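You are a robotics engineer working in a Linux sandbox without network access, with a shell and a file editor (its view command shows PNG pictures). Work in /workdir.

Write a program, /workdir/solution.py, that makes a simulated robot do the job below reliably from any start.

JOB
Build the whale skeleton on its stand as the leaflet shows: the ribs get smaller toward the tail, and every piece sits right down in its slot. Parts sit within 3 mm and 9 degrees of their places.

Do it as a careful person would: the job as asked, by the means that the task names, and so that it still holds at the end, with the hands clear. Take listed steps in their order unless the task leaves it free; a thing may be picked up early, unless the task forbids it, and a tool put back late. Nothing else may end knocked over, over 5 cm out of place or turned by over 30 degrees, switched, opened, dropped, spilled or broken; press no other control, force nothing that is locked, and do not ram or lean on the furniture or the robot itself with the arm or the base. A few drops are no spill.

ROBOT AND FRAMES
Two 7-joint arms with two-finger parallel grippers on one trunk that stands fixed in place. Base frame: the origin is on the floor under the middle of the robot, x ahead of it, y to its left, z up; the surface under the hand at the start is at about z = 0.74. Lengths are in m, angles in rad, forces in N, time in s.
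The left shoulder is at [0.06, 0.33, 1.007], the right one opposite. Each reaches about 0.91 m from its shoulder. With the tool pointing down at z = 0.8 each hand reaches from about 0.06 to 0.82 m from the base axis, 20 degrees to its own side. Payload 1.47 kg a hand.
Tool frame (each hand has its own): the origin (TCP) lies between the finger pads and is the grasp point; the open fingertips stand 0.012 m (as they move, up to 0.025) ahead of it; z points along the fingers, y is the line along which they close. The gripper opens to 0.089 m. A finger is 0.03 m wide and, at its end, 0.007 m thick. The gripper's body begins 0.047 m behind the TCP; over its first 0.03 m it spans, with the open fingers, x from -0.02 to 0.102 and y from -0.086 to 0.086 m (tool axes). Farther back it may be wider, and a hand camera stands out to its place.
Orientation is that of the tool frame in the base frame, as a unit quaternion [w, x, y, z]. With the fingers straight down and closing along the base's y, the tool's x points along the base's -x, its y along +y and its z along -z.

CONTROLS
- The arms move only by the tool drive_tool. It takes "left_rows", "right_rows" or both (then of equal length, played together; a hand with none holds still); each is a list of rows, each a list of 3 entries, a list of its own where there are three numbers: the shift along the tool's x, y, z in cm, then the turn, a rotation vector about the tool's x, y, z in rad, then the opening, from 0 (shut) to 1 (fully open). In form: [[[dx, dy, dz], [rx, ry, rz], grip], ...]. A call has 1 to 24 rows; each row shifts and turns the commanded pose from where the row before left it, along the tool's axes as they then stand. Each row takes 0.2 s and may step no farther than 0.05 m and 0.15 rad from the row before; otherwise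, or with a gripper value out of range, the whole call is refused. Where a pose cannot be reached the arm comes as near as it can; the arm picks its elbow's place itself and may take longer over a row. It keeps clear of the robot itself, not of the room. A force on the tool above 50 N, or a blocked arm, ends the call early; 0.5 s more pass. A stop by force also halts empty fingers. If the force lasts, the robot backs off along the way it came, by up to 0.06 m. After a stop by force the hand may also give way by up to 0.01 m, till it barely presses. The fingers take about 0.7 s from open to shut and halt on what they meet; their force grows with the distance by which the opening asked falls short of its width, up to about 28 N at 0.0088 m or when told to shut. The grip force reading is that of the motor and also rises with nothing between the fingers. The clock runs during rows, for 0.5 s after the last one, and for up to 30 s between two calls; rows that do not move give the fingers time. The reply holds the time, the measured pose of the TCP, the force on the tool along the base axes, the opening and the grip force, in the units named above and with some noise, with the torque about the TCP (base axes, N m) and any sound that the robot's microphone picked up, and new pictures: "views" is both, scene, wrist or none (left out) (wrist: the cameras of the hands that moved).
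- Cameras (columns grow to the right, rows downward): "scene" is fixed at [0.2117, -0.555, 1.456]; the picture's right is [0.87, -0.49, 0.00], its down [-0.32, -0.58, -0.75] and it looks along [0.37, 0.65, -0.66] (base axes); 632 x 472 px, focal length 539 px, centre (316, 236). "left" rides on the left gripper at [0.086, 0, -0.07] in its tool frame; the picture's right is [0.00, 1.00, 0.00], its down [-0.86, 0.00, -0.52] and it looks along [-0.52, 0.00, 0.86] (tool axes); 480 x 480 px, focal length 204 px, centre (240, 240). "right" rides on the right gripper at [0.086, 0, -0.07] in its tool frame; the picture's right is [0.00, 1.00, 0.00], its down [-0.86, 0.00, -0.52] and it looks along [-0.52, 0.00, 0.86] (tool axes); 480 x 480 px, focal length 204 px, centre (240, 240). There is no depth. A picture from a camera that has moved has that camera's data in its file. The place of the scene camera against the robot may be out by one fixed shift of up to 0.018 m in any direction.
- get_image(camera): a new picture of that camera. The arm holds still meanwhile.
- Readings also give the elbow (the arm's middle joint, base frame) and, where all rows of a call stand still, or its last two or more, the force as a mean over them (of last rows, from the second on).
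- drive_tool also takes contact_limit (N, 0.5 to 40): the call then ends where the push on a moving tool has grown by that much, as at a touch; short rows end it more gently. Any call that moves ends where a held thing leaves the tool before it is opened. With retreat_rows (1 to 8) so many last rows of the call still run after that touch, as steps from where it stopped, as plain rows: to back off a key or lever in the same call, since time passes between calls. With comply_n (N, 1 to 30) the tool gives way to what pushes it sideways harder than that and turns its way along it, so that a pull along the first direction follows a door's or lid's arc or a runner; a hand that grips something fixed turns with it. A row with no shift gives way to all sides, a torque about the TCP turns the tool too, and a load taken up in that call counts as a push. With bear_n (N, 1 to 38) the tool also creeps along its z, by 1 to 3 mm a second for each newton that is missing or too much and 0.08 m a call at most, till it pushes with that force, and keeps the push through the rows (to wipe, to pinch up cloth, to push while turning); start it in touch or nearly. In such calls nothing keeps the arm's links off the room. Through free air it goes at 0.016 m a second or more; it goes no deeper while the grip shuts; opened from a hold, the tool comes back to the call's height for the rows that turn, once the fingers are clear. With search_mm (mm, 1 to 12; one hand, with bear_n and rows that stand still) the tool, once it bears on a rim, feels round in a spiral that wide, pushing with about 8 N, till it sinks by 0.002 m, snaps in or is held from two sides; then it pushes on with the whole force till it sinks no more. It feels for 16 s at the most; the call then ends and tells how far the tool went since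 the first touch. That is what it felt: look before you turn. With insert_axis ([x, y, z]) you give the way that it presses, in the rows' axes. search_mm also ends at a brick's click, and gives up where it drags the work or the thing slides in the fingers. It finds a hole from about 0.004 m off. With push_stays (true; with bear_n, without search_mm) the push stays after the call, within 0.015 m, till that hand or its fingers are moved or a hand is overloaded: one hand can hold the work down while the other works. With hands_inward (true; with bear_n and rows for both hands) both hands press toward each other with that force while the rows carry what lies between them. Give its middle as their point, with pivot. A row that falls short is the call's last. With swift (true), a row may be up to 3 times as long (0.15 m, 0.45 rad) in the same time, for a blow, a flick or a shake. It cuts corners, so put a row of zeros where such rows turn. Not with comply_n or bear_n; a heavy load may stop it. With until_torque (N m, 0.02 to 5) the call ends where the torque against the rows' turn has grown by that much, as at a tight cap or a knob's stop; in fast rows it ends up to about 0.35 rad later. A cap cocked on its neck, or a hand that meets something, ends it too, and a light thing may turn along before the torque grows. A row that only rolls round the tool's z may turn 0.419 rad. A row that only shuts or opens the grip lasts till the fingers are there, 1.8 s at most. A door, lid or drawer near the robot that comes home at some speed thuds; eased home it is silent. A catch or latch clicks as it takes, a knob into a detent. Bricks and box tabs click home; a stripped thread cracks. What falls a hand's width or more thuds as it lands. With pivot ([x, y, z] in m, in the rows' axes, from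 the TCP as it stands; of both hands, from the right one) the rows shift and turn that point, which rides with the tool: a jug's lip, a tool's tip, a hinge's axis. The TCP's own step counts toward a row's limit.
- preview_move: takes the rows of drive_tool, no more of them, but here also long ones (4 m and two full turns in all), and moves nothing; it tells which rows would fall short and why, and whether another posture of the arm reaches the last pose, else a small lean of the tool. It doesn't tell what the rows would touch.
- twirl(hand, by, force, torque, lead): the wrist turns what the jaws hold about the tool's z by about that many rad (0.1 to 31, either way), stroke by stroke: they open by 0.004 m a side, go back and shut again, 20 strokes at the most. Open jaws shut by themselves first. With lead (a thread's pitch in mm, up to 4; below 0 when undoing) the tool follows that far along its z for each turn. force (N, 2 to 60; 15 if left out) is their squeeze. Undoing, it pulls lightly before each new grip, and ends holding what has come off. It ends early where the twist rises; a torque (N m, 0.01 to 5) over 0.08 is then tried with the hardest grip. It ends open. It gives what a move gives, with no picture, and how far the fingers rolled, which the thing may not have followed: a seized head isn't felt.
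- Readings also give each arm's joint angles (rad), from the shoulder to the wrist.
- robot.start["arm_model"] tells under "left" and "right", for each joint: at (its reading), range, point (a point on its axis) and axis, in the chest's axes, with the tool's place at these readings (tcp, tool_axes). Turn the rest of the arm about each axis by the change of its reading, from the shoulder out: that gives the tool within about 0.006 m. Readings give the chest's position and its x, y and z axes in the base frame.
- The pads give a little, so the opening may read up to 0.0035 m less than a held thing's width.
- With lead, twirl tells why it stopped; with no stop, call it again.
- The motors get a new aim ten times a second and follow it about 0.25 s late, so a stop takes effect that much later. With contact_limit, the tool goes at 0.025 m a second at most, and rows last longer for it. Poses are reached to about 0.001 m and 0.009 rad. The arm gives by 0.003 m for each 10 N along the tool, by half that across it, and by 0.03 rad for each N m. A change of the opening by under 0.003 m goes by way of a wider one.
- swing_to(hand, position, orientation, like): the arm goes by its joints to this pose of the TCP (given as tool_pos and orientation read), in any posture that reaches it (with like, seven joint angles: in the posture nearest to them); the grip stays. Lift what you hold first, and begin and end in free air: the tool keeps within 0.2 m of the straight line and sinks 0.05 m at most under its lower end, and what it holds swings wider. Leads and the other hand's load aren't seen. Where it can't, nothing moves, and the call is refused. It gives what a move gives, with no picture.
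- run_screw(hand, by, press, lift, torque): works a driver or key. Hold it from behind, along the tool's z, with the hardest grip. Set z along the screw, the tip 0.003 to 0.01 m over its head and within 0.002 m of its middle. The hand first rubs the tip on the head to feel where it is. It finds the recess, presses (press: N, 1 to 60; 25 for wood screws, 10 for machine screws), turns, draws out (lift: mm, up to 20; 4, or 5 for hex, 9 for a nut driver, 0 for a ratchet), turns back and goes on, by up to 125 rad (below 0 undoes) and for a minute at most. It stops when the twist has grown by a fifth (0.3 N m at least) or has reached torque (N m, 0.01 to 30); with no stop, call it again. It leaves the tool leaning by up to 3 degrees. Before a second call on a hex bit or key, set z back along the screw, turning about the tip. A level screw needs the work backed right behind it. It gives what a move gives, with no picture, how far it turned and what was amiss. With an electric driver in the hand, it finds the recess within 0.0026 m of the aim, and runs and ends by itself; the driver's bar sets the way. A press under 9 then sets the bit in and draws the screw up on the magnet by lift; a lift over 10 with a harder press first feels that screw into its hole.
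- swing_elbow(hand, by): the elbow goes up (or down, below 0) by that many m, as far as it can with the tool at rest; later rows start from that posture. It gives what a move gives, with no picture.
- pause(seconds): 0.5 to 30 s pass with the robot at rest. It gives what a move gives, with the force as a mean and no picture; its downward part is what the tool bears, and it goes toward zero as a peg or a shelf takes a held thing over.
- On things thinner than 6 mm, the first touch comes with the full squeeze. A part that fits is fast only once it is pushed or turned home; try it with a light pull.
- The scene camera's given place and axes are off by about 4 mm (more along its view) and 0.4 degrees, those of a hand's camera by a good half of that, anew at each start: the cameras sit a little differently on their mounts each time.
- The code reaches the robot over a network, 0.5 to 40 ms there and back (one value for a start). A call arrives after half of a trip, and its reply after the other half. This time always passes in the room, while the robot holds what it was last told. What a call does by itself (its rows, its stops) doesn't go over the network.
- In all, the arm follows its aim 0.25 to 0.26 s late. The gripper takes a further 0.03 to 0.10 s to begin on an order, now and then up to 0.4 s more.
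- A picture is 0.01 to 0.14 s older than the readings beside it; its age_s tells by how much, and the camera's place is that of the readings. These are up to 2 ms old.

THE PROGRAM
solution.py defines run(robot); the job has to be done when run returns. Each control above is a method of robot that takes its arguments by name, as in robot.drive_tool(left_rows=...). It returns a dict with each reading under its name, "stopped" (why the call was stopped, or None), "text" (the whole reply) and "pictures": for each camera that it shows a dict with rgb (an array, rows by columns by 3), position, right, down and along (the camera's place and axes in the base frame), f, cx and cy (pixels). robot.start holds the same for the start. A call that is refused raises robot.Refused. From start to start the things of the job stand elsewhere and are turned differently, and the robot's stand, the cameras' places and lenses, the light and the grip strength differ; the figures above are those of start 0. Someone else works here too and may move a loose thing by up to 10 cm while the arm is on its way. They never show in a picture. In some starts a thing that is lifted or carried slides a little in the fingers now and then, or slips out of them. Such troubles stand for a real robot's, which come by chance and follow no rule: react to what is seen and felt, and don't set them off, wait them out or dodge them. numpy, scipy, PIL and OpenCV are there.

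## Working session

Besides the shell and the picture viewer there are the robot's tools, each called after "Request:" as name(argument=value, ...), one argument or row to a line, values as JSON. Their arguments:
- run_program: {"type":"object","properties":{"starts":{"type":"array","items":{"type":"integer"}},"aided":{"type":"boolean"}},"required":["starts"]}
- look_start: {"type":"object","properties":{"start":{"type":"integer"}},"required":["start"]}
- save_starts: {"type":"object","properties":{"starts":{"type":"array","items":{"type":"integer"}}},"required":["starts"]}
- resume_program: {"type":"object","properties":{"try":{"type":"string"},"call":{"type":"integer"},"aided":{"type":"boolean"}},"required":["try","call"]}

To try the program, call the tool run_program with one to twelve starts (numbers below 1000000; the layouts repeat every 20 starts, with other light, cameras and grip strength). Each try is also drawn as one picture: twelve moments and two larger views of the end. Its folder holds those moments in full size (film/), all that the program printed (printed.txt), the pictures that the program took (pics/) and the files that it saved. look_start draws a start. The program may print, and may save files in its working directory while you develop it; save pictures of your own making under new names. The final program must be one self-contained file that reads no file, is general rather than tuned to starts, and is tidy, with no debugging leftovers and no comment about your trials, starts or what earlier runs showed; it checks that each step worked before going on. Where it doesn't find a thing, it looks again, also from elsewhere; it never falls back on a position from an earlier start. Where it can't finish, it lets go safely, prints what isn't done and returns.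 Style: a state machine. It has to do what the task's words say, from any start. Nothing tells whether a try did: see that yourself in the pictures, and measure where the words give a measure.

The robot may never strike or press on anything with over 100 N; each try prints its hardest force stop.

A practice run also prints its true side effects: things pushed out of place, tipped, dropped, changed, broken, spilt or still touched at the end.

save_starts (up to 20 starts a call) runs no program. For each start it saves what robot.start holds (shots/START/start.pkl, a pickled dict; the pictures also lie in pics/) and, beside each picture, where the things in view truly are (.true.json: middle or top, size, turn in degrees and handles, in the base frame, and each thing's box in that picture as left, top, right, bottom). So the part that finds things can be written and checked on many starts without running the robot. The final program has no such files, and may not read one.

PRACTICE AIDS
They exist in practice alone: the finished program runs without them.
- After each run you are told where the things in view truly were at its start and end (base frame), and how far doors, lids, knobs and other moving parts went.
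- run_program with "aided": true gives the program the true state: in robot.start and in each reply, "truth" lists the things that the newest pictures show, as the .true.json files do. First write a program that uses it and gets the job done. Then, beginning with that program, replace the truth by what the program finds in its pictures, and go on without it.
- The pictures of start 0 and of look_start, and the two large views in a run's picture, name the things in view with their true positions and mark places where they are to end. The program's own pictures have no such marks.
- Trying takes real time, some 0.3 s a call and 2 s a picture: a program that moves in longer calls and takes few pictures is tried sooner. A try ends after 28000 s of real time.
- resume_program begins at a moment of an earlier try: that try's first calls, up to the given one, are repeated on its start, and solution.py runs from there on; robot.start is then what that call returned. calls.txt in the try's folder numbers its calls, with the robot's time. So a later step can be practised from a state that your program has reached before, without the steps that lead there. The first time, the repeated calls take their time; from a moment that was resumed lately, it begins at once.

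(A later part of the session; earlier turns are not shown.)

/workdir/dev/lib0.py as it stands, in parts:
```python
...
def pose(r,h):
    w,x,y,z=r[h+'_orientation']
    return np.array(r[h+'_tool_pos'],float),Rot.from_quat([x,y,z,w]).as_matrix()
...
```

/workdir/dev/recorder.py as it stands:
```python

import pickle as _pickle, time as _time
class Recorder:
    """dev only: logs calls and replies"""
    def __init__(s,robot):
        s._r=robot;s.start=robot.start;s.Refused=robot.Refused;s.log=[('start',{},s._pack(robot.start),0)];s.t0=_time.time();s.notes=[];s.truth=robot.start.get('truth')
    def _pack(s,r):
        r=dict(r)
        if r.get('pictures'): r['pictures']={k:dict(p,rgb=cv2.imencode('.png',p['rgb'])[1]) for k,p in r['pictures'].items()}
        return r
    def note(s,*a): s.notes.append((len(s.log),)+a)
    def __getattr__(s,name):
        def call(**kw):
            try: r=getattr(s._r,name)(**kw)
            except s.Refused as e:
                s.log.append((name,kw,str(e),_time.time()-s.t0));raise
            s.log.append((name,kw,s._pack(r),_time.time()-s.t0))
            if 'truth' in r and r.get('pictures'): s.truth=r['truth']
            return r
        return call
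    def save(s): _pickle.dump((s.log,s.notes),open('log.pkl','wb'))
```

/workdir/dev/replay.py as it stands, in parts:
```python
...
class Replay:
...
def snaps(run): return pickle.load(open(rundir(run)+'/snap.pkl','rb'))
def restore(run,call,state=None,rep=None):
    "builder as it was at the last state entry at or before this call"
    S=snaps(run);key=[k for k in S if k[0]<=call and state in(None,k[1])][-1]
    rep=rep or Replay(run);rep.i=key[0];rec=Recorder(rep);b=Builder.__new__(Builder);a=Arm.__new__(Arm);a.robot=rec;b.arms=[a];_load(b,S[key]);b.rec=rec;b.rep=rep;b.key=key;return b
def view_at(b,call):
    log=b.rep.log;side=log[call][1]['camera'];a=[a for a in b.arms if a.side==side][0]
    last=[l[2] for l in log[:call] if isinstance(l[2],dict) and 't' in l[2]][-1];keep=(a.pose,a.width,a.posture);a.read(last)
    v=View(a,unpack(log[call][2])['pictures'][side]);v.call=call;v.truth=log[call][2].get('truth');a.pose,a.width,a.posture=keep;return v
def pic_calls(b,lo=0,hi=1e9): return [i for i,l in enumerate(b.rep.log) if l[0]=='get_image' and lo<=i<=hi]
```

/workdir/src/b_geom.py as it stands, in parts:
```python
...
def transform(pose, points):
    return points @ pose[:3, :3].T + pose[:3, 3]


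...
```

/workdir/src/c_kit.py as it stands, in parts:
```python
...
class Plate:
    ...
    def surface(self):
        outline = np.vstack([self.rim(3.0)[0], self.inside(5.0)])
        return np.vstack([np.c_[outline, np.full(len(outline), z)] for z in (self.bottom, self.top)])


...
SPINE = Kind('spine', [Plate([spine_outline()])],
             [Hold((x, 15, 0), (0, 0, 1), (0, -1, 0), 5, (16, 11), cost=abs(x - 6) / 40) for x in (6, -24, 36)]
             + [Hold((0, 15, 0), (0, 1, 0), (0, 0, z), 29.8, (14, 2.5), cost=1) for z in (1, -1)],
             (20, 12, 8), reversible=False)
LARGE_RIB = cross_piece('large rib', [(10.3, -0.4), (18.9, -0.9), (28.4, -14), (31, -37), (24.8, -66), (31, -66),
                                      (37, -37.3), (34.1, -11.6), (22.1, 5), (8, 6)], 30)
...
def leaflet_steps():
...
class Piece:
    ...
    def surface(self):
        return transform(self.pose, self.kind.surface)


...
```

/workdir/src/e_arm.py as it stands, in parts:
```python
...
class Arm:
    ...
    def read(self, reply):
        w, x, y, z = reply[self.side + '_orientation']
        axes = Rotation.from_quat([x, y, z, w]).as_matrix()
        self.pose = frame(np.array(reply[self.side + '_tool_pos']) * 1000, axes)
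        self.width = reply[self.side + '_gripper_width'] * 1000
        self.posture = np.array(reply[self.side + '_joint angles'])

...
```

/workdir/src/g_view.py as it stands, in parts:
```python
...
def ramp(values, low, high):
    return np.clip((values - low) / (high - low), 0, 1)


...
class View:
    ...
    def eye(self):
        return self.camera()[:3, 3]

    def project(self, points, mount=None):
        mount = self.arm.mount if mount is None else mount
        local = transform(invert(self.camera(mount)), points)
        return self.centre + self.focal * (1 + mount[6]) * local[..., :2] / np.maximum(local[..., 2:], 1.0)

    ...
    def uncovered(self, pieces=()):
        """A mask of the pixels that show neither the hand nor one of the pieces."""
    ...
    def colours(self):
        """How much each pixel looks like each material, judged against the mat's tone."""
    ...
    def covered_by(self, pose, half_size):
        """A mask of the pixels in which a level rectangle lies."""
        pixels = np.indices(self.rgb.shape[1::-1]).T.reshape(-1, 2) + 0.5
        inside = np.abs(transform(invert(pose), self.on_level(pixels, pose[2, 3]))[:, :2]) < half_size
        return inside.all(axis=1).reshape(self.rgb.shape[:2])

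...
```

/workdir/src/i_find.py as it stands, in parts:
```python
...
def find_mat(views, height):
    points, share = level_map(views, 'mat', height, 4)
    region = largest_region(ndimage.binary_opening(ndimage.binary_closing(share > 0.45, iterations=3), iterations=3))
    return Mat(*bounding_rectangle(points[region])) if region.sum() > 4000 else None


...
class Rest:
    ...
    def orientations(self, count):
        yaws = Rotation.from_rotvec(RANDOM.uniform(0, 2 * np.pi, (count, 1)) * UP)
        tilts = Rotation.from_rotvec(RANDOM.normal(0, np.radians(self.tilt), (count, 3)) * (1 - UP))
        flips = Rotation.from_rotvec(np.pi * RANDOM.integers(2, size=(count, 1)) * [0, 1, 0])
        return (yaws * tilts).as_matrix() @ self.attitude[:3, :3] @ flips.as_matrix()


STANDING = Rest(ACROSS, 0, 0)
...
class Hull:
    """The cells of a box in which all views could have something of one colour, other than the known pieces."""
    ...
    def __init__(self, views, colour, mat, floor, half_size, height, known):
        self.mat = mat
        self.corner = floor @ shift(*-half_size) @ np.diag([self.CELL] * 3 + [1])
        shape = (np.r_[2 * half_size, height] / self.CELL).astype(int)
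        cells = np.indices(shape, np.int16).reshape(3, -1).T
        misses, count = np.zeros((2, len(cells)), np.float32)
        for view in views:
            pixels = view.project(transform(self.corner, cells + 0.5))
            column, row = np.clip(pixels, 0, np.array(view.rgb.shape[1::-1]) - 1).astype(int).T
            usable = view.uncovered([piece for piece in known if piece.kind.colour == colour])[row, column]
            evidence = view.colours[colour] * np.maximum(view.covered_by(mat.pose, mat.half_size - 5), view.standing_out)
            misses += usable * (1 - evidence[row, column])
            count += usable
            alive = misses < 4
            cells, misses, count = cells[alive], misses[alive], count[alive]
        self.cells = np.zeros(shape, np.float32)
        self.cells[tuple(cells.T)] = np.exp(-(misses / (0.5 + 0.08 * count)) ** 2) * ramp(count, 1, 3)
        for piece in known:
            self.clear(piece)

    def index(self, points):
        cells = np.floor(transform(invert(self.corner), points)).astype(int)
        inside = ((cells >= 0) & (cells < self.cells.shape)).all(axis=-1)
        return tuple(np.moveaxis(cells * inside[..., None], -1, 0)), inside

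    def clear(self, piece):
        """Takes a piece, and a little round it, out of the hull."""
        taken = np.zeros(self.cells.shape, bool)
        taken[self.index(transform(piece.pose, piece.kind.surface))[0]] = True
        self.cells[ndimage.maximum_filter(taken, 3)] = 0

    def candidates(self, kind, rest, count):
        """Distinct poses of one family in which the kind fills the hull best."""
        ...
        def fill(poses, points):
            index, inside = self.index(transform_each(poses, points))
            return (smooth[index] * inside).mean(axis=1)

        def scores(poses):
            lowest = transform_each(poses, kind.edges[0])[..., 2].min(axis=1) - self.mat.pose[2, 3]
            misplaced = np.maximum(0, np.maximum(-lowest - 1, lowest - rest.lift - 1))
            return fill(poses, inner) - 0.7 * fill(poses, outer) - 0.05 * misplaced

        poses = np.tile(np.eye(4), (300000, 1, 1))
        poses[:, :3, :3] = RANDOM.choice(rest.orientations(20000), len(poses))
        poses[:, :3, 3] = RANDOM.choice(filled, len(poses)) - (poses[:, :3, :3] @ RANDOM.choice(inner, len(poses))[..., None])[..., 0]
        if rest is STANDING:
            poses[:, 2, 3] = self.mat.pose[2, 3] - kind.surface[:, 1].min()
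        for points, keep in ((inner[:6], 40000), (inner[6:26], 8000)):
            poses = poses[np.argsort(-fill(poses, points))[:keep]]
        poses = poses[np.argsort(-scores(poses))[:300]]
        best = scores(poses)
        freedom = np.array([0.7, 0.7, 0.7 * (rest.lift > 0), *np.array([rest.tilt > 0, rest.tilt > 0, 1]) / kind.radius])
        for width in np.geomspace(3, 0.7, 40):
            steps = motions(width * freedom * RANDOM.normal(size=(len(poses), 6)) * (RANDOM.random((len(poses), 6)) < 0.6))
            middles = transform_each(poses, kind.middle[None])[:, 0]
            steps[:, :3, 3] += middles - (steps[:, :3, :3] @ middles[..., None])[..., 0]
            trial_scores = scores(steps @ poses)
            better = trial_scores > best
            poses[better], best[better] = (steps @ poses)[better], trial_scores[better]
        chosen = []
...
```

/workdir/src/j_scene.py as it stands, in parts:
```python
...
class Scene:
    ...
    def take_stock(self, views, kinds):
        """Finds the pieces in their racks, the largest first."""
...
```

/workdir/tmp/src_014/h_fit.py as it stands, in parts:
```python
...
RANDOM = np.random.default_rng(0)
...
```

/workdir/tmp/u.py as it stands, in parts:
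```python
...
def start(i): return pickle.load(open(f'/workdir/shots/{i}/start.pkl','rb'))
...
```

Request:
run_program(
  starts=[30,31,32,33,34,35,36,37,38,39],
  aided=false,
)

```text
start 30: the program ran to its end; ended at 929 s after 576 calls; force stops 0; side effects: none; picture: runs/028_start30/film.png
truly, at the start (base frame, m): stand leg middle [0.59, 0.22, 0.807], turned -90.0 degrees; stand leg middle [0.59, 0.145, 0.807], turned -90.0 degrees; whale spine middle [0.65, 0.065, 0.771], turned -90.0 degrees; flipper piece middle [0.59, -0.03, 0.787], turned -90.0 degrees; large rib middle [0.39, 0.4, 0.797], turned -90.0 degrees; large rib middle [0.47, 0.31, 0.797], turned -90.0 degrees; large rib middle [0.55, 0.4, 0.797], turned -90.0 degrees; medium rib middle [0.47, 0.405, 0.789], turned -90.0 degrees; medium rib middle [0.55, 0.305, 0.789], turned -90.0 degrees; small rib middle [0.39, 0.305, 0.781], turned -90.0 degrees; small rib middle [0.63, 0.36, 0.781], turned -90.0 degrees; wide tail bone middle [0.38, 0.21, 0.772], turned -90.0 degrees; wide tail bone middle [0.38, 0.06, 0.772], turned -90.0 degrees; wide tail bone middle [0.38, -0.015, 0.772], turned -90.0 degrees; narrow tail bone middle [0.38, 0.135, 0.768], turned -90.0 degrees; narrow tail bone middle [0.38, -0.085, 0.768], turned -90.0 degrees
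truly, at the end (base frame, m): stand leg middle [0.485, -0.003, 0.817], turned -180.0 degrees; stand leg middle [0.485, 0.123, 0.817], turned -180.0 degrees; whale spine middle [0.485, 0.065, 0.861], turned -90.0 degrees; flipper piece middle [0.485, 0.15, 0.854], turned 0.0 degrees; large rib middle [0.485, 0.096, 0.854], turned -180.0 degrees; large rib middle [0.485, 0.114, 0.853], turned 0.0 degrees; large rib middle [0.485, 0.132, 0.851], turned -180.0 degrees; medium rib middle [0.485, 0.078, 0.863], turned -180.0 degrees; medium rib middle [0.485, 0.06, 0.864], turned 0.0 degrees; small rib middle [0.485, 0.024, 0.87], turned 0.0 degrees; small rib middle [0.485, 0.042, 0.871], turned 0.0 degrees; wide tail bone middle [0.485, 0.006, 0.88], turned 0.0 degrees; wide tail bone middle [0.485, -0.012, 0.878], turned -180.0 degrees; wide tail bone middle [0.485, -0.03, 0.875], turned -180.0 degrees; narrow tail bone middle [0.485, -0.048, 0.868], turned 0.0 degrees; narrow tail bone middle [0.485, -0.066, 0.864], turned 0.0 degrees
The whale is built.
calls 577 real 1395

start 31: the program ran to its end; ended at 920 s after 553 calls; force stops 0; side effects: none; picture: runs/028_start31/film.png
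truly, at the start (base frame, m): stand leg middle [0.54, 0.12, 0.807], turned -90.0 degrees; stand leg middle [0.54, 0.045, 0.807], turned -90.0 degrees; whale spine middle [0.6, -0.035, 0.771], turned -90.0 degrees; flipper piece middle [0.54, -0.13, 0.787], turned -90.0 degrees; large rib middle [0.34, 0.3, 0.797], turned -90.0 degrees; large rib middle [0.42, 0.21, 0.797], turned -90.0 degrees; large rib middle [0.5, 0.3, 0.797], turned -90.0 degrees; medium rib middle [0.42, 0.305, 0.789], turned -90.0 degrees; medium rib middle [0.5, 0.205, 0.789], turned -90.0 degrees; small rib middle [0.34, 0.205, 0.781], turned -90.0 degrees; small rib middle [0.58, 0.26, 0.781], turned -90.0 degrees; wide tail bone middle [0.33, 0.11, 0.772], turned -90.0 degrees; wide tail bone middle [0.33, -0.04, 0.772], turned -90.0 degrees; wide tail bone middle [0.33, -0.115, 0.772], turned -90.0 degrees; narrow tail bone middle [0.33, 0.035, 0.768], turned -90.0 degrees; narrow tail bone middle [0.33, -0.185, 0.768], turned -90.0 degrees
truly, at the end (base frame, m): stand leg middle [0.435, -0.103, 0.817], turned 180.0 degrees; stand leg middle [0.435, 0.023, 0.817], turned -180.0 degrees; whale spine middle [0.435, -0.035, 0.861], turned -90.0 degrees; flipper piece middle [0.435, 0.05, 0.854], turned -180.0 degrees; large rib middle [0.435, -0.004, 0.854], turned 0.0 degrees; large rib middle [0.435, 0.014, 0.853], turned 0.0 degrees; large rib middle [0.435, 0.032, 0.851], turned 180.0 degrees; medium rib middle [0.435, -0.022, 0.863], turned 0.0 degrees; medium rib middle [0.435, -0.04, 0.864], turned 0.0 degrees; small rib middle [0.435, -0.076, 0.87], turned 0.0 degrees; small rib middle [0.435, -0.058, 0.871], turned 0.0 degrees; wide tail bone middle [0.435, -0.094, 0.88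], turned 0.0 degrees; wide tail bone middle [0.435, -0.13, 0.875], turned 180.0 degrees; wide tail bone middle [0.435, -0.112, 0.878], turned -180.0 degrees; narrow tail bone middle [0.435, -0.148, 0.868], turned 180.0 degrees; narrow tail bone middle [0.434, -0.166, 0.864], turned -180.0 degrees
The whale is built.
calls 554 real 1350

start 32: the program did not end by itself; ended at 87 s after 58 calls; force stops 0; side effects: none; picture: runs/028_start32/film.png
truly, at the start (base frame, m): stand leg middle [0.64, 0.22, 0.807], turned -90.0 degrees; stand leg middle [0.64, 0.145, 0.807], turned -90.0 degrees; whale spine middle [0.7, 0.065, 0.771], turned -90.0 degrees; flipper piece middle [0.64, -0.03, 0.787], turned -90.0 degrees; large rib middle [0.44, 0.4, 0.797], turned -90.0 degrees; large rib middle [0.52, 0.31, 0.797], turned -90.0 degrees; large rib middle [0.6, 0.4, 0.797], turned -90.0 degrees; medium rib middle [0.52, 0.405, 0.789], turned -90.0 degrees; medium rib middle [0.6, 0.305, 0.789], turned -90.0 degrees; small rib middle [0.44, 0.305, 0.781], turned -90.0 degrees; small rib middle [0.68, 0.36, 0.781], turned -90.0 degrees; wide tail bone middle [0.43, 0.21, 0.772], turned -90.0 degrees; wide tail bone middle [0.43, 0.06, 0.772], turned -90.0 degrees; wide tail bone middle [0.43, -0.015, 0.772], turned -90.0 degrees; narrow tail bone middle [0.43, 0.135, 0.768], turned -90.0 degrees; narrow tail bone middle [0.43, -0.085, 0.768], turned -90.0 degrees
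truly, at the end (base frame, m): stand leg middle [0.64, 0.22, 0.807], turned -90.0 degrees; stand leg middle [0.64, 0.145, 0.807], turned -90.0 degrees; whale spine middle [0.7, 0.065, 0.771], turned -90.0 degrees; flipper piece middle [0.64, -0.03, 0.787], turned -90.0 degrees; large rib middle [0.44, 0.4, 0.797], turned -90.0 degrees; large rib middle [0.52, 0.31, 0.797], turned -90.0 degrees; large rib middle [0.6, 0.4, 0.797], turned -90.0 degrees; medium rib middle [0.52, 0.405, 0.789], turned -90.0 degrees; medium rib middle [0.6, 0.305, 0.789], turned -90.0 degrees; small rib middle [0.44, 0.305, 0.781], turned -90.0 degrees; small rib middle [0.68, 0.36, 0.781], turned -90.0 degrees; wide tail bone middle [0.43, 0.21, 0.772], turned -90.0 degrees; wide tail bone middle [0.43, 0.06, 0.772], turned -90.0 degrees; wide tail bone middle [0.43, -0.015, 0.772], turned -90.0 degrees; narrow tail bone middle [0.43, 0.135, 0.768], turned -90.0 degrees; narrow tail bone middle [0.43, -0.085, 0.768], turned -90.0 degrees

start 33: the program ran to its end; ended at 956 s after 597 calls; force stops 0; side effects: none; picture: runs/028_start33/film.png
truly, at the start (base frame, m): stand leg middle [0.54, 0.22, 0.807], turned -90.0 degrees; stand leg middle [0.54, 0.145, 0.807], turned -90.0 degrees; whale spine middle [0.6, 0.065, 0.771], turned -90.0 degrees; flipper piece middle [0.54, -0.03, 0.787], turned -90.0 degrees; large rib middle [0.34, 0.4, 0.797], turned -90.0 degrees; large rib middle [0.42, 0.31, 0.797], turned -90.0 degrees; large rib middle [0.5, 0.4, 0.797], turned -90.0 degrees; medium rib middle [0.42, 0.405, 0.789], turned -90.0 degrees; medium rib middle [0.5, 0.305, 0.789], turned -90.0 degrees; small rib middle [0.34, 0.305, 0.781],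 turned -90.0 degrees; small rib middle [0.58, 0.36, 0.781], turned -90.0 degrees; wide tail bone middle [0.33, 0.21, 0.772], turned -90.0 degrees; wide tail bone middle [0.33, 0.06, 0.772], turned -90.0 degrees; wide tail bone middle [0.33, -0.015, 0.772], turned -90.0 degrees; narrow tail bone middle [0.33, 0.135, 0.768], turned -90.0 degrees; narrow tail bone middle [0.33, -0.085, 0.768], turned -90.0 degrees
truly, at the end (base frame, m): stand leg middle [0.435, -0.003, 0.817], turned -180.0 degrees; stand leg middle [0.435, 0.123, 0.817], turned -180.0 degrees; whale spine middle [0.435, 0.065, 0.861], turned -90.0 degrees; flipper piece middle [0.435, 0.15, 0.854], turned 0.0 degrees; large rib middle [0.435, 0.096, 0.854], turned 180.0 degrees; large rib middle [0.435, 0.114, 0.853], turned 0.0 degrees; large rib middle [0.435, 0.132, 0.851], turned 180.0 degrees; medium rib middle [0.435, 0.078, 0.863], turned 180.0 degrees; medium rib middle [0.435, 0.06, 0.864], turned 0.0 degrees; small rib middle [0.435, 0.024, 0.87], turned 0.0 degrees; small rib middle [0.435, 0.042, 0.871], turned 0.0 degrees; wide tail bone middle [0.435, 0.006, 0.88], turned 0.0 degrees; wide tail bone middle [0.435, -0.012, 0.878], turned -180.0 degrees; wide tail bone middle [0.435, -0.03, 0.875], turned -180.0 degrees; narrow tail bone middle [0.435, -0.048, 0.868], turned 0.0 degrees; narrow tail bone middle [0.435, -0.065, 0.864], turned 0.0 degrees
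The whale is built.
calls 598 real 1439

start 34: the program ran to its end; ended at 936 s after 583 calls; force stops 0; side effects: none; picture: runs/028_start34/film.png
truly, at the start (base frame, m): stand leg middle [0.59, 0.17, 0.807], turned -90.0 degrees; stand leg middle [0.59, 0.095, 0.807], turned -90.0 degrees; whale spine middle [0.65, 0.015, 0.771], turned -90.0 degrees; flipper piece middle [0.59, -0.08, 0.787], turned -90.0 degrees; large rib middle [0.39, 0.35, 0.797], turned -90.0 degrees; large rib middle [0.47, 0.26, 0.797], turned -90.0 degrees; large rib middle [0.55, 0.35, 0.797], turned -90.0 degrees; medium rib middle [0.47, 0.355, 0.789], turned -90.0 degrees; medium rib middle [0.55, 0.255, 0.789], turned -90.0 degrees; small rib middle [0.39, 0.255, 0.781], turned -90.0 degrees; small rib middle [0.63, 0.31, 0.781], turned -90.0 degrees; wide tail bone middle [0.38, 0.16, 0.772], turned -90.0 degrees; wide tail bone middle [0.38, 0.01, 0.772], turned -90.0 degrees; wide tail bone middle [0.38, -0.065, 0.772], turned -90.0 degrees; narrow tail bone middle [0.38, 0.085, 0.768], turned -90.0 degrees; narrow tail bone middle [0.38, -0.135, 0.768], turned -90.0 degrees
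truly, at the end (base frame, m): stand leg middle [0.485, -0.053, 0.817], turned 180.0 degrees; stand leg middle [0.485, 0.073, 0.817], turned 180.0 degrees; whale spine middle [0.485, 0.015, 0.861], turned -90.0 degrees; flipper piece middle [0.485, 0.101, 0.854], turned 0.0 degrees; large rib middle [0.485, 0.046, 0.854], turned 0.0 degrees; large rib middle [0.485, 0.064, 0.853], turned 0.0 degrees; large rib middle [0.485, 0.082, 0.851], turned 180.0 degrees; medium rib middle [0.485, 0.028, 0.863], turned 0.0 degrees; medium rib middle [0.485, 0.01, 0.864], turned 0.0 degrees; small rib middle [0.485, -0.007, 0.871], turned 0.0 degrees; small rib middle [0.485, -0.026, 0.87], turned 0.0 degrees; wide tail bone middle [0.485, -0.044, 0.88], turned 0.0 degrees; wide tail bone middle [0.485, -0.062, 0.878], turned 180.0 degrees; wide tail bone middle [0.485, -0.08, 0.875], turned 180.0 degrees; narrow tail bone middle [0.485, -0.098, 0.868], turned 180.0 degrees; narrow tail bone middle [0.485, -0.115, 0.864], turned -180.0 degrees
The whale is built.
calls 584 real 1419

start 35: the program ran to its end; ended at 960 s after 597 calls; force stops 0; side effects: none; picture: runs/028_start35/film.png
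truly, at the start (base frame, m): stand leg middle [0.59, 0.22, 0.807], turned -90.0 degrees; stand leg middle [0.59, 0.145, 0.807], turned -90.0 degrees; whale spine middle [0.65, 0.065, 0.771], turned -90.0 degrees; flipper piece middle [0.59, -0.03, 0.787], turned -90.0 degrees; large rib middle [0.39, 0.4, 0.797], turned -90.0 degrees; large rib middle [0.47, 0.31, 0.797], turned -90.0 degrees; large rib middle [0.55, 0.4, 0.797], turned -90.0 degrees; medium rib middle [0.47, 0.405, 0.789], turned -90.0 degrees; medium rib middle [0.55, 0.305, 0.789], turned -90.0 degrees; small rib middle [0.39, 0.305, 0.781], turned -90.0 degrees; small rib middle [0.63, 0.36, 0.781], turned -90.0 degrees; wide tail bone middle [0.38, 0.21, 0.772], turned -90.0 degrees; wide tail bone middle [0.38, 0.06, 0.772], turned -90.0 degrees; wide tail bone middle [0.38, -0.015, 0.772], turned -90.0 degrees; narrow tail bone middle [0.38, 0.135, 0.768], turned -90.0 degrees; narrow tail bone middle [0.38, -0.085, 0.768], turned -90.0 degrees
truly, at the end (base frame, m): stand leg middle [0.485, -0.003, 0.817], turned 180.0 degrees; stand leg middle [0.485, 0.123, 0.817], turned 180.0 degrees; whale spine middle [0.485, 0.065, 0.861], turned -90.0 degrees; flipper piece middle [0.485, 0.15, 0.854], turned 0.0 degrees; large rib middle [0.484, 0.132, 0.851], turned -180.0 degrees; large rib middle [0.485, 0.096, 0.854], turned 0.0 degrees; large rib middle [0.485, 0.114, 0.853], turned -180.0 degrees; medium rib middle [0.485, 0.06, 0.864], turned -180.0 degrees; medium rib middle [0.485, 0.078, 0.863], turned 0.0 degrees; small rib middle [0.485, 0.024, 0.87], turned 1.0 degrees; small rib middle [0.485, 0.042, 0.871], turned 0.0 degrees; wide tail bone middle [0.485, 0.006, 0.88],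 turned 0.0 degrees; wide tail bone middle [0.485, -0.012, 0.878], turned -180.0 degrees; wide tail bone middle [0.485, -0.03, 0.875], turned -180.0 degrees; narrow tail bone middle [0.485, -0.048, 0.868], turned -1.0 degrees; narrow tail bone middle [0.485, -0.066, 0.864], turned 1.0 degrees
The whale is built.
calls 598 real 1421

start 36: the program ran to its end; ended at 938 s after 580 calls; force stops 0; side effects: none; picture: runs/028_start36/film.png
truly, at the start (base frame, m): stand leg middle [0.64, 0.12, 0.807], turned -90.0 degrees; stand leg middle [0.64, 0.045, 0.807], turned -90.0 degrees; whale spine middle [0.7, -0.035, 0.771], turned -90.0 degrees; flipper piece middle [0.64, -0.13, 0.787], turned -90.0 degrees; large rib middle [0.44, 0.3, 0.797], turned -90.0 degrees; large rib middle [0.52, 0.21, 0.797], turned -90.0 degrees; large rib middle [0.6, 0.3, 0.797], turned -90.0 degrees; medium rib middle [0.52, 0.305, 0.789], turned -90.0 degrees; medium rib middle [0.6, 0.205, 0.789], turned -90.0 degrees; small rib middle [0.44, 0.205, 0.781], turned -90.0 degrees; small rib middle [0.68, 0.26, 0.781], turned -90.0 degrees; wide tail bone middle [0.43, 0.11, 0.772], turned -90.0 degrees; wide tail bone middle [0.43, -0.04, 0.772], turned -90.0 degrees; wide tail bone middle [0.43, -0.115, 0.772], turned -90.0 degrees; narrow tail bone middle [0.43, 0.035, 0.768], turned -90.0 degrees; narrow tail bone middle [0.43, -0.185, 0.768], turned -90.0 degrees
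truly, at the end (base frame, m): stand leg middle [0.535, -0.103, 0.817], turned -180.0 degrees; stand leg middle [0.535, 0.023, 0.817], turned -180.0 degrees; whale spine middle [0.535, -0.035, 0.861], turned -90.0 degrees; flipper piece middle [0.536, 0.05, 0.854], turned 180.0 degrees; large rib middle [0.535, -0.004, 0.854], turned 0.0 degrees; large rib middle [0.536, 0.014, 0.853], turned 0.0 degrees; large rib middle [0.535, 0.032, 0.851], turned -180.0 degrees; medium rib middle [0.535, -0.04, 0.864], turned 0.0 degrees; medium rib middle [0.535, -0.022, 0.863], turned 0.0 degrees; small rib middle [0.535, -0.076, 0.87], turned 0.0 degrees; small rib middle [0.535, -0.058, 0.871], turned 0.0 degrees; wide tail bone middle [0.535, -0.094, 0.88], turned 0.0 degrees; wide tail bone middle [0.535, -0.112, 0.878], turned 180.0 degrees; wide tail bone middle [0.535, -0.13, 0.875], turned 180.0 degrees; narrow tail bone middle [0.535, -0.148, 0.868], turned 180.0 degrees; narrow tail bone middle [0.535, -0.166, 0.864], turned 180.0 degrees
The whale is built.
calls 581 real 1375

start 37: the program ran to its end; ended at 935 s after 581 calls; force stops 0; side effects: none; picture: runs/028_start37/film.png
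truly, at the start (base frame, m): stand leg middle [0.54, 0.22, 0.807], turned -90.0 degrees; stand leg middle [0.54, 0.145, 0.807], turned -90.0 degrees; whale spine middle [0.6, 0.065, 0.771], turned -90.0 degrees; flipper piece middle [0.54, -0.03, 0.787], turned -90.0 degrees; large rib middle [0.34, 0.4, 0.797], turned -90.0 degrees; large rib middle [0.42, 0.31, 0.797], turned -90.0 degrees; large rib middle [0.5, 0.4, 0.797], turned -90.0 degrees; medium rib middle [0.42, 0.405, 0.789], turned -90.0 degrees; medium rib middle [0.5, 0.305, 0.789], turned -90.0 degrees; small rib middle [0.34, 0.305, 0.781], turned -90.0 degrees; small rib middle [0.58, 0.36, 0.781], turned -90.0 degrees; wide tail bone middle [0.33, 0.21, 0.772], turned -90.0 degrees; wide tail bone middle [0.33, 0.06, 0.772], turned -90.0 degrees; wide tail bone middle [0.33, -0.015, 0.772], turned -90.0 degrees; narrow tail bone middle [0.33, 0.135, 0.768], turned -90.0 degrees; narrow tail bone middle [0.33, -0.085, 0.768], turned -90.0 degrees
truly, at the end (base frame, m): stand leg middle [0.435, -0.003, 0.817], turned 180.0 degrees; stand leg middle [0.435, 0.123, 0.817], turned 180.0 degrees; whale spine middle [0.435, 0.065, 0.861], turned -90.0 degrees; flipper piece middle [0.435, 0.15, 0.854], turned 0.0 degrees; large rib middle [0.435, 0.096, 0.855], turned -180.0 degrees; large rib middle [0.435, 0.114, 0.853], turned 0.0 degrees; large rib middle [0.435, 0.132, 0.851], turned 180.0 degrees; medium rib middle [0.435, 0.078, 0.863], turned -180.0 degrees; medium rib middle [0.435, 0.06, 0.864], turned 0.0 degrees; small rib middle [0.435, 0.024, 0.871], turned 0.0 degrees; small rib middle [0.435, 0.042, 0.871], turned 0.0 degrees; wide tail bone middle [0.435, 0.006, 0.88], turned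 0.0 degrees; wide tail bone middle [0.435, -0.012, 0.878], turned -180.0 degrees; wide tail bone middle [0.435, -0.03, 0.875], turned -180.0 degrees; narrow tail bone middle [0.435, -0.048, 0.868], turned 0.0 degrees; narrow tail bone middle [0.435, -0.066, 0.864], turned 0.0 degrees
fluke, carry: the piece left the fingers
jaw, carry: the piece left the fingers
jaw, choose: no grasp brings the piece to its place
Not done: jaw, skull
calls 582 real 1373

start 38: the program ran to its end; ended at 1069 s after 659 calls; force stops 0; side effects: none; picture: runs/028_start38/film.png
truly, at the start (base frame, m): stand leg middle [0.64, 0.12, 0.807], turned -90.0 degrees; stand leg middle [0.64, 0.045, 0.807], turned -90.0 degrees; whale spine middle [0.7, -0.035, 0.771], turned -90.0 degrees; flipper piece middle [0.64, -0.13, 0.787], turned -90.0 degrees; large rib middle [0.44, 0.3, 0.797], turned -90.0 degrees; large rib middle [0.52, 0.21, 0.797], turned -90.0 degrees; large rib middle [0.6, 0.3, 0.797], turned -90.0 degrees; medium rib middle [0.52, 0.305, 0.789], turned -90.0 degrees; medium rib middle [0.6, 0.205, 0.789], turned -90.0 degrees; small rib middle [0.44, 0.205, 0.781], turned -90.0 degrees; small rib middle [0.68, 0.26, 0.781], turned -90.0 degrees; wide tail bone middle [0.43, 0.11, 0.772], turned -90.0 degrees; wide tail bone middle [0.43, -0.04, 0.772], turned -90.0 degrees; wide tail bone middle [0.43, -0.115, 0.772], turned -90.0 degrees; narrow tail bone middle [0.43, 0.035, 0.768], turned -90.0 degrees; narrow tail bone middle [0.43, -0.185, 0.768], turned -90.0 degrees
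truly, at the end (base frame, m): stand leg middle [0.535, -0.103, 0.817], turned 0.0 degrees; stand leg middle [0.535, 0.023, 0.817], turned 180.0 degrees; whale spine middle [0.535, -0.035, 0.861], turned -90.0 degrees; flipper piece middle [0.535, 0.05, 0.854], turned -180.0 degrees; large rib middle [0.535, 0.032, 0.851], turned -180.0 degrees; large rib middle [0.535, -0.004, 0.854], turned 0.0 degrees; large rib middle [0.535, 0.014, 0.853], turned 0.0 degrees; medium rib middle [0.535, -0.022, 0.863], turned 0.0 degrees; medium rib middle [0.535, -0.04, 0.864], turned 0.0 degrees; small rib middle [0.535, -0.076, 0.87], turned 0.0 degrees; small rib middle [0.535, -0.058, 0.871], turned 0.0 degrees; wide tail bone middle [0.535, -0.13, 0.875], turned 180.0 degrees; wide tail bone middle [0.536, -0.112, 0.878], turned -180.0 degrees; wide tail bone middle [0.535, -0.094, 0.88], turned -180.0 degrees; narrow tail bone middle [0.535, -0.148, 0.868], turned 180.0 degrees; narrow tail bone middle [0.536, -0.166, 0.864], turned -180.0 degrees
rear leg, carry: the piece left the fingers
wide tail bone in notch 11, carry: the piece left the fingers
The whale is built.
calls 660 real 1510

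start 39: the program ran to its end; ended at 928 s after 581 calls; force stops 0; side effects: none; picture: runs/028_start39/film.png
truly, at the start (base frame, m): stand leg middle [0.54, 0.07, 0.807], turned -90.0 degrees; stand leg middle [0.54, -0.005, 0.807], turned -90.0 degrees; whale spine middle [0.6, -0.085, 0.771], turned -90.0 degrees; flipper piece middle [0.54, -0.18, 0.787], turned -90.0 degrees; large rib middle [0.34, 0.25, 0.797], turned -90.0 degrees; large rib middle [0.42, 0.16, 0.797], turned -90.0 degrees; large rib middle [0.5, 0.25, 0.797], turned -90.0 degrees; medium rib middle [0.42, 0.255, 0.789], turned -90.0 degrees; medium rib middle [0.5, 0.155, 0.789], turned -90.0 degrees; small rib middle [0.34, 0.155, 0.781], turned -90.0 degrees; small rib middle [0.58, 0.21, 0.781], turned -90.0 degrees; wide tail bone middle [0.33, 0.06, 0.772], turned -90.0 degrees; wide tail bone middle [0.33, -0.09, 0.772], turned -90.0 degrees; wide tail bone middle [0.33, -0.165, 0.772], turned -90.0 degrees; narrow tail bone middle [0.33, -0.015, 0.768], turned -90.0 degrees; narrow tail bone middle [0.33, -0.235, 0.768], turned -90.0 degrees
truly, at the end (base frame, m): stand leg middle [0.435, -0.153, 0.817], turned 180.0 degrees; stand leg middle [0.435, -0.027, 0.817], turned -180.0 degrees; whale spine middle [0.435, -0.085, 0.861], turned -90.0 degrees; flipper piece middle [0.435, 0.0, 0.854], turned 180.0 degrees; large rib middle [0.435, -0.053, 0.854], turned 0.0 degrees; large rib middle [0.435, -0.036, 0.853], turned 0.0 degrees; large rib middle [0.435, -0.017, 0.851], turned 180.0 degrees; medium rib middle [0.435, -0.071, 0.863], turned 0.0 degrees; medium rib middle [0.435, -0.09, 0.864], turned 0.0 degrees; small rib middle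 [0.434, -0.126, 0.87], turned -180.0 degrees; small rib middle [0.435, -0.108, 0.871], turned 0.0 degrees; wide tail bone middle [0.435, -0.179, 0.875], turned 180.0 degrees; wide tail bone middle [0.435, -0.162, 0.878], turned 180.0 degrees; wide tail bone middle [0.434, -0.143, 0.88], turned 180.0 degrees; narrow tail bone middle [0.434, -0.198, 0.868], turned 179.0 degrees; narrow tail bone middle [0.434, -0.215, 0.864], turned 179.0 degrees
The whale is built.
calls 582 real 1395
```

```bash
cd /workdir; ls -la runs/028_start32/; cat runs/028_start32/printed.txt | tail -20; tail -3 runs/028_start32/calls.txt | cut -c1-300; free -m; cat /sys/fs/cgroup/memory.max /sys/fs/cgroup/memory.events 2>/dev/null; python3 dev/stats.py 028_start3{0,1,3,4,5,6,7,8,9} | cut -c1-200
```

```text
total 1516
drwxr-xr-x  4 agent agent    4096 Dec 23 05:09 .
drwxr-xr-x 56 agent agent    4096 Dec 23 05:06 ..
-rw-r--r--  1 agent agent    1155 Jan  1  1970 calls.txt
drwxr-xr-x  2 agent agent    4096 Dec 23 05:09 film
-rw-r--r--  1 agent agent 1429448 Jan  1  1970 film.png
drwxr-xr-x  2 agent agent    4096 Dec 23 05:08 pics
-rw-r--r--  1 agent agent       0 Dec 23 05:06 printed.txt
-rw-r--r--  1 agent agent   99053 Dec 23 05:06 solution.py
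56 83.6 s get_image
57 86.8 s drive_tool
58 86.8 s get_image
               total        used        free      shared  buff/cache   available
Mem:            3987         381        3252          13         587        3606
Swap:              0           0           0
028_start30
   198 align large rib in s0.78 [0.06 0.1  3.89] [-0.03  0.04 -0.  ]
   242 align medium rib i s0.68 [-0.02  0.05  6.33] [-0.02 -0.04  0.  ]
   311 align flipper piec s0.9 [0.06 0.03 2.47] [ 0.04  0.01 -0.02]
   527 align skull s0.57 [-0.01 -0.06  0.47] [0.01 4.2  0.01]
028_start31
028_start33
028_start34
   98 align rear leg s0.6 [0.03 0.06 5.17] [-0.02 -0.01  0.01]
   459 lift fluke s0.93 [-0.08  0.08 -1.74] [-0.05  1.08  0.42]
028_start35
028_start36
028_start37
   200 align large rib in s0.82 [0.03 0.12 3.5 ] [-0.03  0.05  0.01]
   386 align wide tail bo s0.69 [ 0.03 -0.01  2.26] [ 0.01  0.04 -0.  ]
028_start38
   147 align rear leg s0.45 [ 0.    0.03 -4.08] [ 0.01  0.01 -0.  ]
   171 align spine s0.47 [-0.01 -0.04  2.42] [ 0.   -2.3  -0.05]
   535 align narrow tail  s0.53 [0.01 0.07 3.16] [-0.01 -0.01  0.01]
   559 align fluke s0.84 [0.06 0.   0.6 ] [-0.01 -7.99  0.01]
028_start39
   96 align rear leg s0.21 [-0.01 -0.1  -4.08] [ 0.02  0.   -0.01]
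('overview', 'find_base') 18 median 0.89 lowest [(0.64, 'start35', '0'), (0.65, 'start35', '0'), (0.71, 'start30', '0')]
('approach', 'approach') 173 median 0.87 lowest [(0.58, 'start34', '426'), (0.62, 'start37', '432'), (0.64, 'start31', '425')]
('lift', 'see_held') 173 median 0.83 lowest [(0.36, 'start38', '168'), (0.37, 'start34', '407'), (0.4, 'start38', '144')]
('align', 'see_held') 170 median 0.69 lowest [(0.21, 'start39', '96'), (0.24, 'start39', '96'), (0.34, 'start34', '411')]
('align', 'follow_stand') 169 median 0.73 lowest [(0.54, 'start37', '99'), (0.55, 'start30', '95'), (0.59, 'start34', '411')]
('verify', 'follow_stand') 169 median 0.76 lowest [(0.58, 'start37', '107'), (0.59, 'start34', '425'), (0.62, 'start39', '288')]
('verify', 'fit_seated') 169 median 0.7 lowest [(0.22, 'start39', '104'), (0.28, 'start38', '152'), (0.39, 'start31', '345')]
('find_stand', 'follow_stand') 27 median 0.71 lowest [(0.65, 'start37', '83'), (0.67, 'start37', '108'), (0.68, 'start30', '79')]
('find_stand', 'tilt') 18 median 0.89 lowest [(0.85, 'start35', '136'), (0.85, 'start35', '136'), (0.86, 'start36', '144')]
('align', 'tilt') 284 median 0.71 lowest [(0.43, 'start38', '511'), (0.43, 'start38', '511'), (0.46, 'start34', '411')]
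('align', 'take_aim') 142 median 0.7 lowest [(0.43, 'start38', '511'), (0.46, 'start34', '411'), (0.5, 'start36', '420')]
('insert', 'tilt') 303 median 0.73 lowest [(0.4, 'start38', '512'), (0.41, 'start38', '512'), (0.46, 'start38', '512')]
('insert', 'follow_stand') 25 median 0.8 lowest [(0.59, 'start34', '484'), (0.6, 'start34', '484'), (0.61, 'start34', '484')]
('insert', 'take_aim') 25 median 0.77 lowest [(0.56, 'start34', '484'), (0.57, 'start34', '484'), (0.57, 'start34', '484')]
('inspect', 'follow_stand') 8 median 0.72 lowest [(0.68, 'start34', '546'), (0.71, 'start36', '543'), (0.71, 'start38', '622')]
('inspect', 'tilt') 16 median 0.77 lowest [(0.72, 'start34', '546'), (0.72, 'start34', '546'), (0.75, 'start36', '543')]
('inspect', 'fit_seated') 256 median 0.74 lowest [(0.56, 'start34', '546'), (0.56, 'start34', '546'), (0.56, 'start34', '546')]
('seek', 'seek') 4 median 1.04 lowest [(0.7, 'start38', '97'), (0.93, 'start38', '434'), (1.04, 'start37', '540')]
('examine', 'follow_stand') 1 median 0.76 lowest [(0.76, 'start39', '105')]
('examine', 'fit_seated') 2 median 0.52 lowest [(0.52, 'start39', '105'), (0.52, 'start39', '105')]
('fluke', '9') [2, 2, 11, 2, 11, 5, 2, 5, 11]
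('jaw', '24') [8, 2, 11, 14, 2, 5, 2, 2]
('jaw', '12') [2, 2, 2, 2, 2, 2, 2, 2]
('skull', '12') [2, 2, 2, 5, 8, 5, 2, 2]
```

```bash
cd /workdir && cat > tmp/mem.py <<'E'
exec(open('/workdir/dev/replay.py').read())
import tracemalloc,resource
def rss(): return resource.getrusage(resource.RUSAGE_SELF).ru_maxrss//1024
run=sys.argv[1];rep=Replay(run);S=snaps(run);key=min(S);b=restore(run,key[0],None,rep);print('loaded',rss())
first=[n[0] for n in rep.notes if n[1]=='state' and n[2]=='survey'][-1]
tracemalloc.start()
def m(tag): c,p=tracemalloc.get_traced_memory();print(tag,c>>20,p>>20,'rss',rss(),'t',round(time.process_time(),1));tracemalloc.reset_peak()
views=[view_at(b,c) for c in pic_calls(b,first,key[0])];m('views')
for v in views: v.colours;v.grain;v.standing_out
m('maps')
sc=b.scene;sc.pieces=[];sc.racks=[];sc.unseen=120.
find_mat(views,749);m('mat')
h=Hull(views,'wood',sc.mat,sc.mat.pose,sc.mat.half_size,130,[sc.base]);m('hull')
h.candidates(SPINE,STANDING,4);m('cand');h.candidates(LARGE_RIB,STANDING,4);m('cand');del h
sc.take_stock(views,[s.kind for s in leaflet_steps()]);m('stock');print(len(sc.pieces))
E
python3 tmp/mem.py 028_start30
```

```text
loaded 231
views 47 48 rss 234 t 0.7
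maps 189 204 rss 411 t 1.7
mat 189 205 rss 413 t 1.8
hull 197 457 rss 694 t 5.1
cand 197 368 rss 694 t 5.7
cand 197 368 rss 694 t 6.2
stock 190 464 rss 714 t 30.0
19
```

```bash
cd /workdir && python3 - <<'E'
p='src/i_find.py';s=open(p).read()
def rep(a,b,n=1):
    global s
    assert s.count(a)==n,(a,s.count(a));s=s.replace(a,b)
old=s[s.index("        cells = np.indices(shape, np.int16)"):s.index("        for piece in known:\n            self.clear(piece)")]
rep(old,'''        usable = [view.uncovered([piece for piece in known if piece.kind.colour == colour]) for view in views]
        against = [1 - view.colours[colour] * np.maximum(view.covered_by(mat.pose, mat.half_size - 5), view.standing_out)
                   for view in views]
        self.cells = np.zeros(shape, np.float32)
        for cells in np.array_split(np.indices(shape, np.int16).reshape(3, -1).T, 40):
            misses, count = np.zeros((2, len(cells)), np.float32)
            for view, usable_here, against_here in zip(views, usable, against):
                pixels = view.project(transform(self.corner, cells + 0.5))
                at = tuple(np.clip(pixels[:, ::-1], 0, np.array(view.rgb.shape[:2]) - 1).astype(int).T)
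                misses += usable_here[at] * against_here[at]
                count += usable_here[at]
                cells, misses, count = (values[misses < 4] for values in (cells, misses, count))
            self.cells[tuple(cells.T)] = np.exp(-(misses / (0.5 + 0.08 * count)) ** 2) * ramp(count, 1, 3)
''')
old=s[s.index("        poses = np.tile(np.eye(4), (300000, 1, 1))"):s.index("        best = scores(poses)\n")]
rep(old,'''        def guesses():
            poses = np.tile(np.eye(4), (30000, 1, 1))
            poses[:, :3, :3] = RANDOM.choice(rest.orientations(2000), len(poses))
            poses[:, :3, 3] = RANDOM.choice(filled, len(poses)) - (poses[:, :3, :3] @ RANDOM.choice(inner, len(poses))[..., None])[..., 0]
            if rest is STANDING:
                poses[:, 2, 3] = self.mat.pose[2, 3] - kind.surface[:, 1].min()
            for points, keep in ((inner[:6], 4000), (inner[6:26], 800)):
                poses = poses[np.argsort(-fill(poses, points))[:keep]]
            return poses[np.argsort(-scores(poses))[:30]]

        poses = np.vstack([guesses() for _ in range(10)])
''')
open(p,'w').write(s)
E
python3 tmp/mem.py 028_start30; grep -n "dropped" runs/028_start3[78]/trace.txt; awk '/approach fluke/{f=1} f' runs/028_start37/trace.txt | grep -v "fit tilt" | cut -c1-170 | head -120
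```

```text
loaded 230
views 47 48 rss 234 t 0.6
maps 189 204 rss 411 t 1.7
mat 189 205 rss 413 t 1.8
hull 197 251 rss 456 t 3.6
cand 197 256 rss 475 t 4.2
cand 197 222 rss 475 t 4.6
stock 190 264 rss 483 t 26.5
19
runs/028_start37/trace.txt:510:   !! SETBACK the piece left the fingers -> dropped tcp [ 413.3 -212.5  897.3] q [  16.  -13.    3.  143.    1.   50. -125.]
runs/028_start37/trace.txt:511:[468 748s] dropped 
runs/028_start37/trace.txt:569:   !! SETBACK the piece left the fingers -> dropped tcp [512.2 -51.3 936.3] q [ 25.  13.   8. 106.  -2.  61. 122.]
runs/028_start37/trace.txt:570:[538 866s] dropped 
runs/028_start38/trace.txt:92:   !! SETBACK the piece left the fingers -> dropped tcp [583.7  -0.7 892.2] q [26. 33.  8. 84. -4. 63. 76.]
runs/028_start38/trace.txt:93:[95 174s] dropped 
runs/028_start38/trace.txt:442:   !! SETBACK the piece left the fingers -> dropped tcp [423.9 109.3 966.5] q [50. 19.  1. 92. -0. 68. 50.]
runs/028_start38/trace.txt:443:[432 700s] dropped 
[456 724s] approach fluke
      right cost 0.32 lean 0 0 yaw 143 143 w 32 open 46 tool [-24.   -12.   -20.55] at [ 365.03 -250.6   761.3 ]
    pic 462 r [ 389.5 -256.2  832.4] err [ 0.18 -0.02  0.61] w45.8
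      fit approach     fluke      v1 s 1.12 n199  [ 0.49 -0.18  0.15] [-0.05 -0.09 -0.04]
[462 738s] grip 
[465 743s] lift 
    pic 467 r [ 389.7 -256.8  803.2] err [-0.31  0.26 -0.  ] w32.1
      fit see_held     fluke      v1 s 0.95 n277  [-0.22  0.15 -0.62] [ 0.02  0.18 -0.22]
[467 745s] carry 
   !! SETBACK the piece left the fingers -> dropped tcp [ 413.3 -212.5  897.3] q [  16.  -13.    3.  143.    1.   50. -125.]
[468 748s] dropped 
[470 750s] seek 
    pic 474 r [ 456.8 -186.7  935. ] err [ 0.8  -0.05  0.47] w38.0
    pic 476 r [ 390.1 -166.5  935.1] err [ 0.09 -0.98  0.57] w38.0
    pic 480 r [ 360.5 -209.1  935.3] err [-0.47  0.08  0.77] w38.0
    pic 484 r [ 370.5 -238.6  935.1] err [-0.1  -0.25  0.57] w38.0
    pic 486 r [ 436.8 -260.2  935. ] err [ 0.21 -0.72  0.47] w38.0
    pic 490 r [ 465.6 -216.5  934.9] err [-0.03 -0.68  0.37] w38.0
      fit find_piece   fluke      v6 s 0.08 n410  [ 1.13  0.86 -0.66] [-0.85 -0.64 -2.94] at [ 372.17 -245.18  776.88]
      fit find_piece   fluke      v6 s 0.09 n427  [-0.04  0.83  0.01] [ 0.01 -0.14 -0.22] at [ 363.84 -245.58  777.55]
      fit find_piece   fluke      v6 s 0.08 n407  [-1.57 -0.17  0.08] [-0.61 -0.28 -0.3 ] at [ 366.12 -247.24  777.62]
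      fit find_piece   fluke      v6 s 0.05 n421  [-0.36 -1.01 -0.66] [-0.06  0.29  0.58] at [ 368.27 -246.21  776.87]
      fit find_piece   fluke      v6 s 1.10 n647  [-0.59 -0.27 -1.59] [-0.17  0.32 -0.15] at [ 365.17 -242.18  761.55]
      fit find_piece   fluke      v6 s 1.10 n648  [2.64 0.2  1.65] [-0.21  0.31 -4.01] at [ 365.15 -242.18  761.54]
      fit find_piece   fluke      v6 s 1.10 n647  [-1.56 -0.16  4.33] [-0.16  0.34  2.76] at [ 365.18 -242.18  761.54]
      fit find_piece   fluke      v6 s 1.10 n647  [-2.24  1.8  -5.08] [-0.12  0.34  6.43] at [ 365.19 -242.18  761.57]
    pic 494 r [ 349.9 -245.9  851.4] err [ 0.15  1.53 -0.16] w38.0
    pic 498 r [ 365.1 -263.2  851.2] err [ 0.46  0.45 -0.36] w38.0
    pic 502 r [ 358.8 -241.2  853.6] err [-1.32 -1.03  2.04] w38.0
    pic 506 r [ 365.8 -232.7  852. ] err [-0.17 -0.15  0.44] w38.0
      fit seek         fluke      v8 s 1.12 n1184 [ 0.19 -0.03  0.25] [ 0.37 -0.16  0.03]
[506 808s] choose 
[506 808s] approach fluke
      right cost 0.38 lean 0 0 yaw 145 143 w 32 open 46 tool [-24.   -12.   -20.55] at [ 365.49 -248.13  761.8 ]
    pic 510 r [ 387.7 -253.4  832.4] err [-2.14  0.34  0.13] w46.1
      fit approach     fluke      v1 s 1.10 n198  [-0.21 -0.48  0.21] [-0.17 -0.15 -0.08]
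[510 818s] grip 
[513 824s] lift 
    pic 515 r [ 389.3 -254.2  801.3] err [-0.27 -0.06 -1.1 ] w31.8
      fit see_held     fluke      v1 s 0.96 n273  [-0.1   0.04  0.21] [-0.02 -0.05  0.21]
[515 826s] carry 
[516 830s] align 
    pic 517 r [ 459.4 -114.   898.1] err [-0.05  1.78  0.43] w31.8
      fit see_held     fluke      v1 s 0.89 n273  [0.02 0.03 0.1 ] [-0.01  0.17  0.01]
      fit follow_stand base       v1 s 0.81 n1089 [-0.11 -0.58 -0.02] [ 0.    0.   -0.29]
      fit take_aim     narrow tai v1 s 0.80 n829  [-0.05 -0.02 -0.02] [ 0.    0.   -0.04]
[517 830s] insert 
    pic 522 r [ 459.  -117.2  883.4] err [ 0.2  -0.13  0.9 ] w31.8
    pic 524 r [ 458.6 -116.5  879.7] err [-0.35 -0.14  0.58] w31.8
    [524] ledge 9 ok held-seat [-0.67  0.45 11.64] -> [-0.57 -0.05  2.84] goal-seat [-0.05 -0.02]
[527 843s] verify 
    pic 528 r [ 459.3 -117.5  929.8] err [-0.1  -1.15  0.93] w37.9
      fit follow_stand base       v1 s 0.84 n1313 [0.05 0.25 0.  ] [0.   0.   0.11]
      fit fit_seated   fluke      v1 s 1.09 n179  [ 0.17  0.03 -0.18] [ 0.02  0.17 -0.36]
[528 843s] choose 
[528 843s] approach jaw
      right cost -0.72 lean 0 0 yaw -90 -90 w 56 open 70 tool [  0.    -9.   -13.82] at [ 574.98 -233.95  761.28]
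    pic 532 r [ 574.1 -253.3  822.8] err [-0.63  0.32 -2.31] w69.9
      fit approach     jaw        v1 s 1.08 n410  [0.03 0.35 0.07] [ 0.21 -0.    0.07]
[532 854s] grip 
[535 859s] lift 
    pic 537 r [ 574.8 -253.2  795. ] err [-0.17 -0.2  -0.9 ] w56.1
      fit see_held     jaw        v1 s 0.95 n498  [ 0.29 -0.01 -0.23] [-0.04 -0.15  0.06]
[537 861s] carry 
   !! SETBACK the piece left the fingers -> dropped tcp [512.2 -51.3 936.3] q [ 25.  13.   8. 106.  -2.  61. 122.]
[538 866s] dropped 
[540 869s] seek 
    pic 544 r [510.1  -1.1 934. ] err [-0.38 -0.16 -0.53] w62.4
    pic 548 r [468.5 -27.8 935.3] err [ 0.78 -0.19  0.77] w62.0
    pic 552 r [467.9 -78.8 934.1] err [-1.55 -0.83 -0.43] w62.3
    pic 556 r [489.5 -98.6 934.7] err [-2.17  0.13  0.17] w62.3
    pic 558 r [557.2 -74.4 933.9] err [ 0.52  0.59 -0.63] w62.3
    pic 562 r [554.2 -26.2 933.8] err [-0.75 -1.57 -0.73] w62.3
      fit find_piece   jaw        v6 s 1.08 n1467 [-0.48  0.95  0.  ] [  3.7  -21.58  -1.84] at [ 532.16 -125.6   762.51]
      fit find_piece   jaw        v6 s 1.07 n1469 [-0.72  1.69  4.97] [  3.16 -21.51   0.91] at [ 532.22 -125.59  762.48]
      fit find_piece   jaw        v6 s 1.08 n1467 [ 0.8  -3.48 -2.94] [  3.91 -21.55  -3.01] at [ 532.17 -125.59  762.53]
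      fit find_piece   jaw        v6 s 1.08 n1467 [-1.38 -1.68  2.61] [  2.28 -21.79   5.72] at [ 532.16 -125.59  762.51]
    pic 566 r [ 544.4 -114.5  852.6] err [-1.52  0.35 -0.49] w62.3
    pic 570 r [ 542.1 -143.9  852.5] err [-1.26  0.02 -0.59] w62.3
    pic 574 r [ 538.3 -106.2  850.3] err [-0.36  0.22 -2.79] w62.3
    pic 578 r [ 522.  -108.8  852.8] err [-1.41 -0.61 -0.29] w62.3
      fit seek         jaw        v8 s 1.04 n2698 [ 0.05 -0.26  0.72] [ 0.22 -0.22 -0.08]
[578 928s] choose 
   !! SETBACK no grasp brings the piece to its place -> give_up tcp [ 522.  -108.8  852.8] q [ 25.  16.   1. 116.  -0.  47.  11.]
[578 928s] give_up 
```

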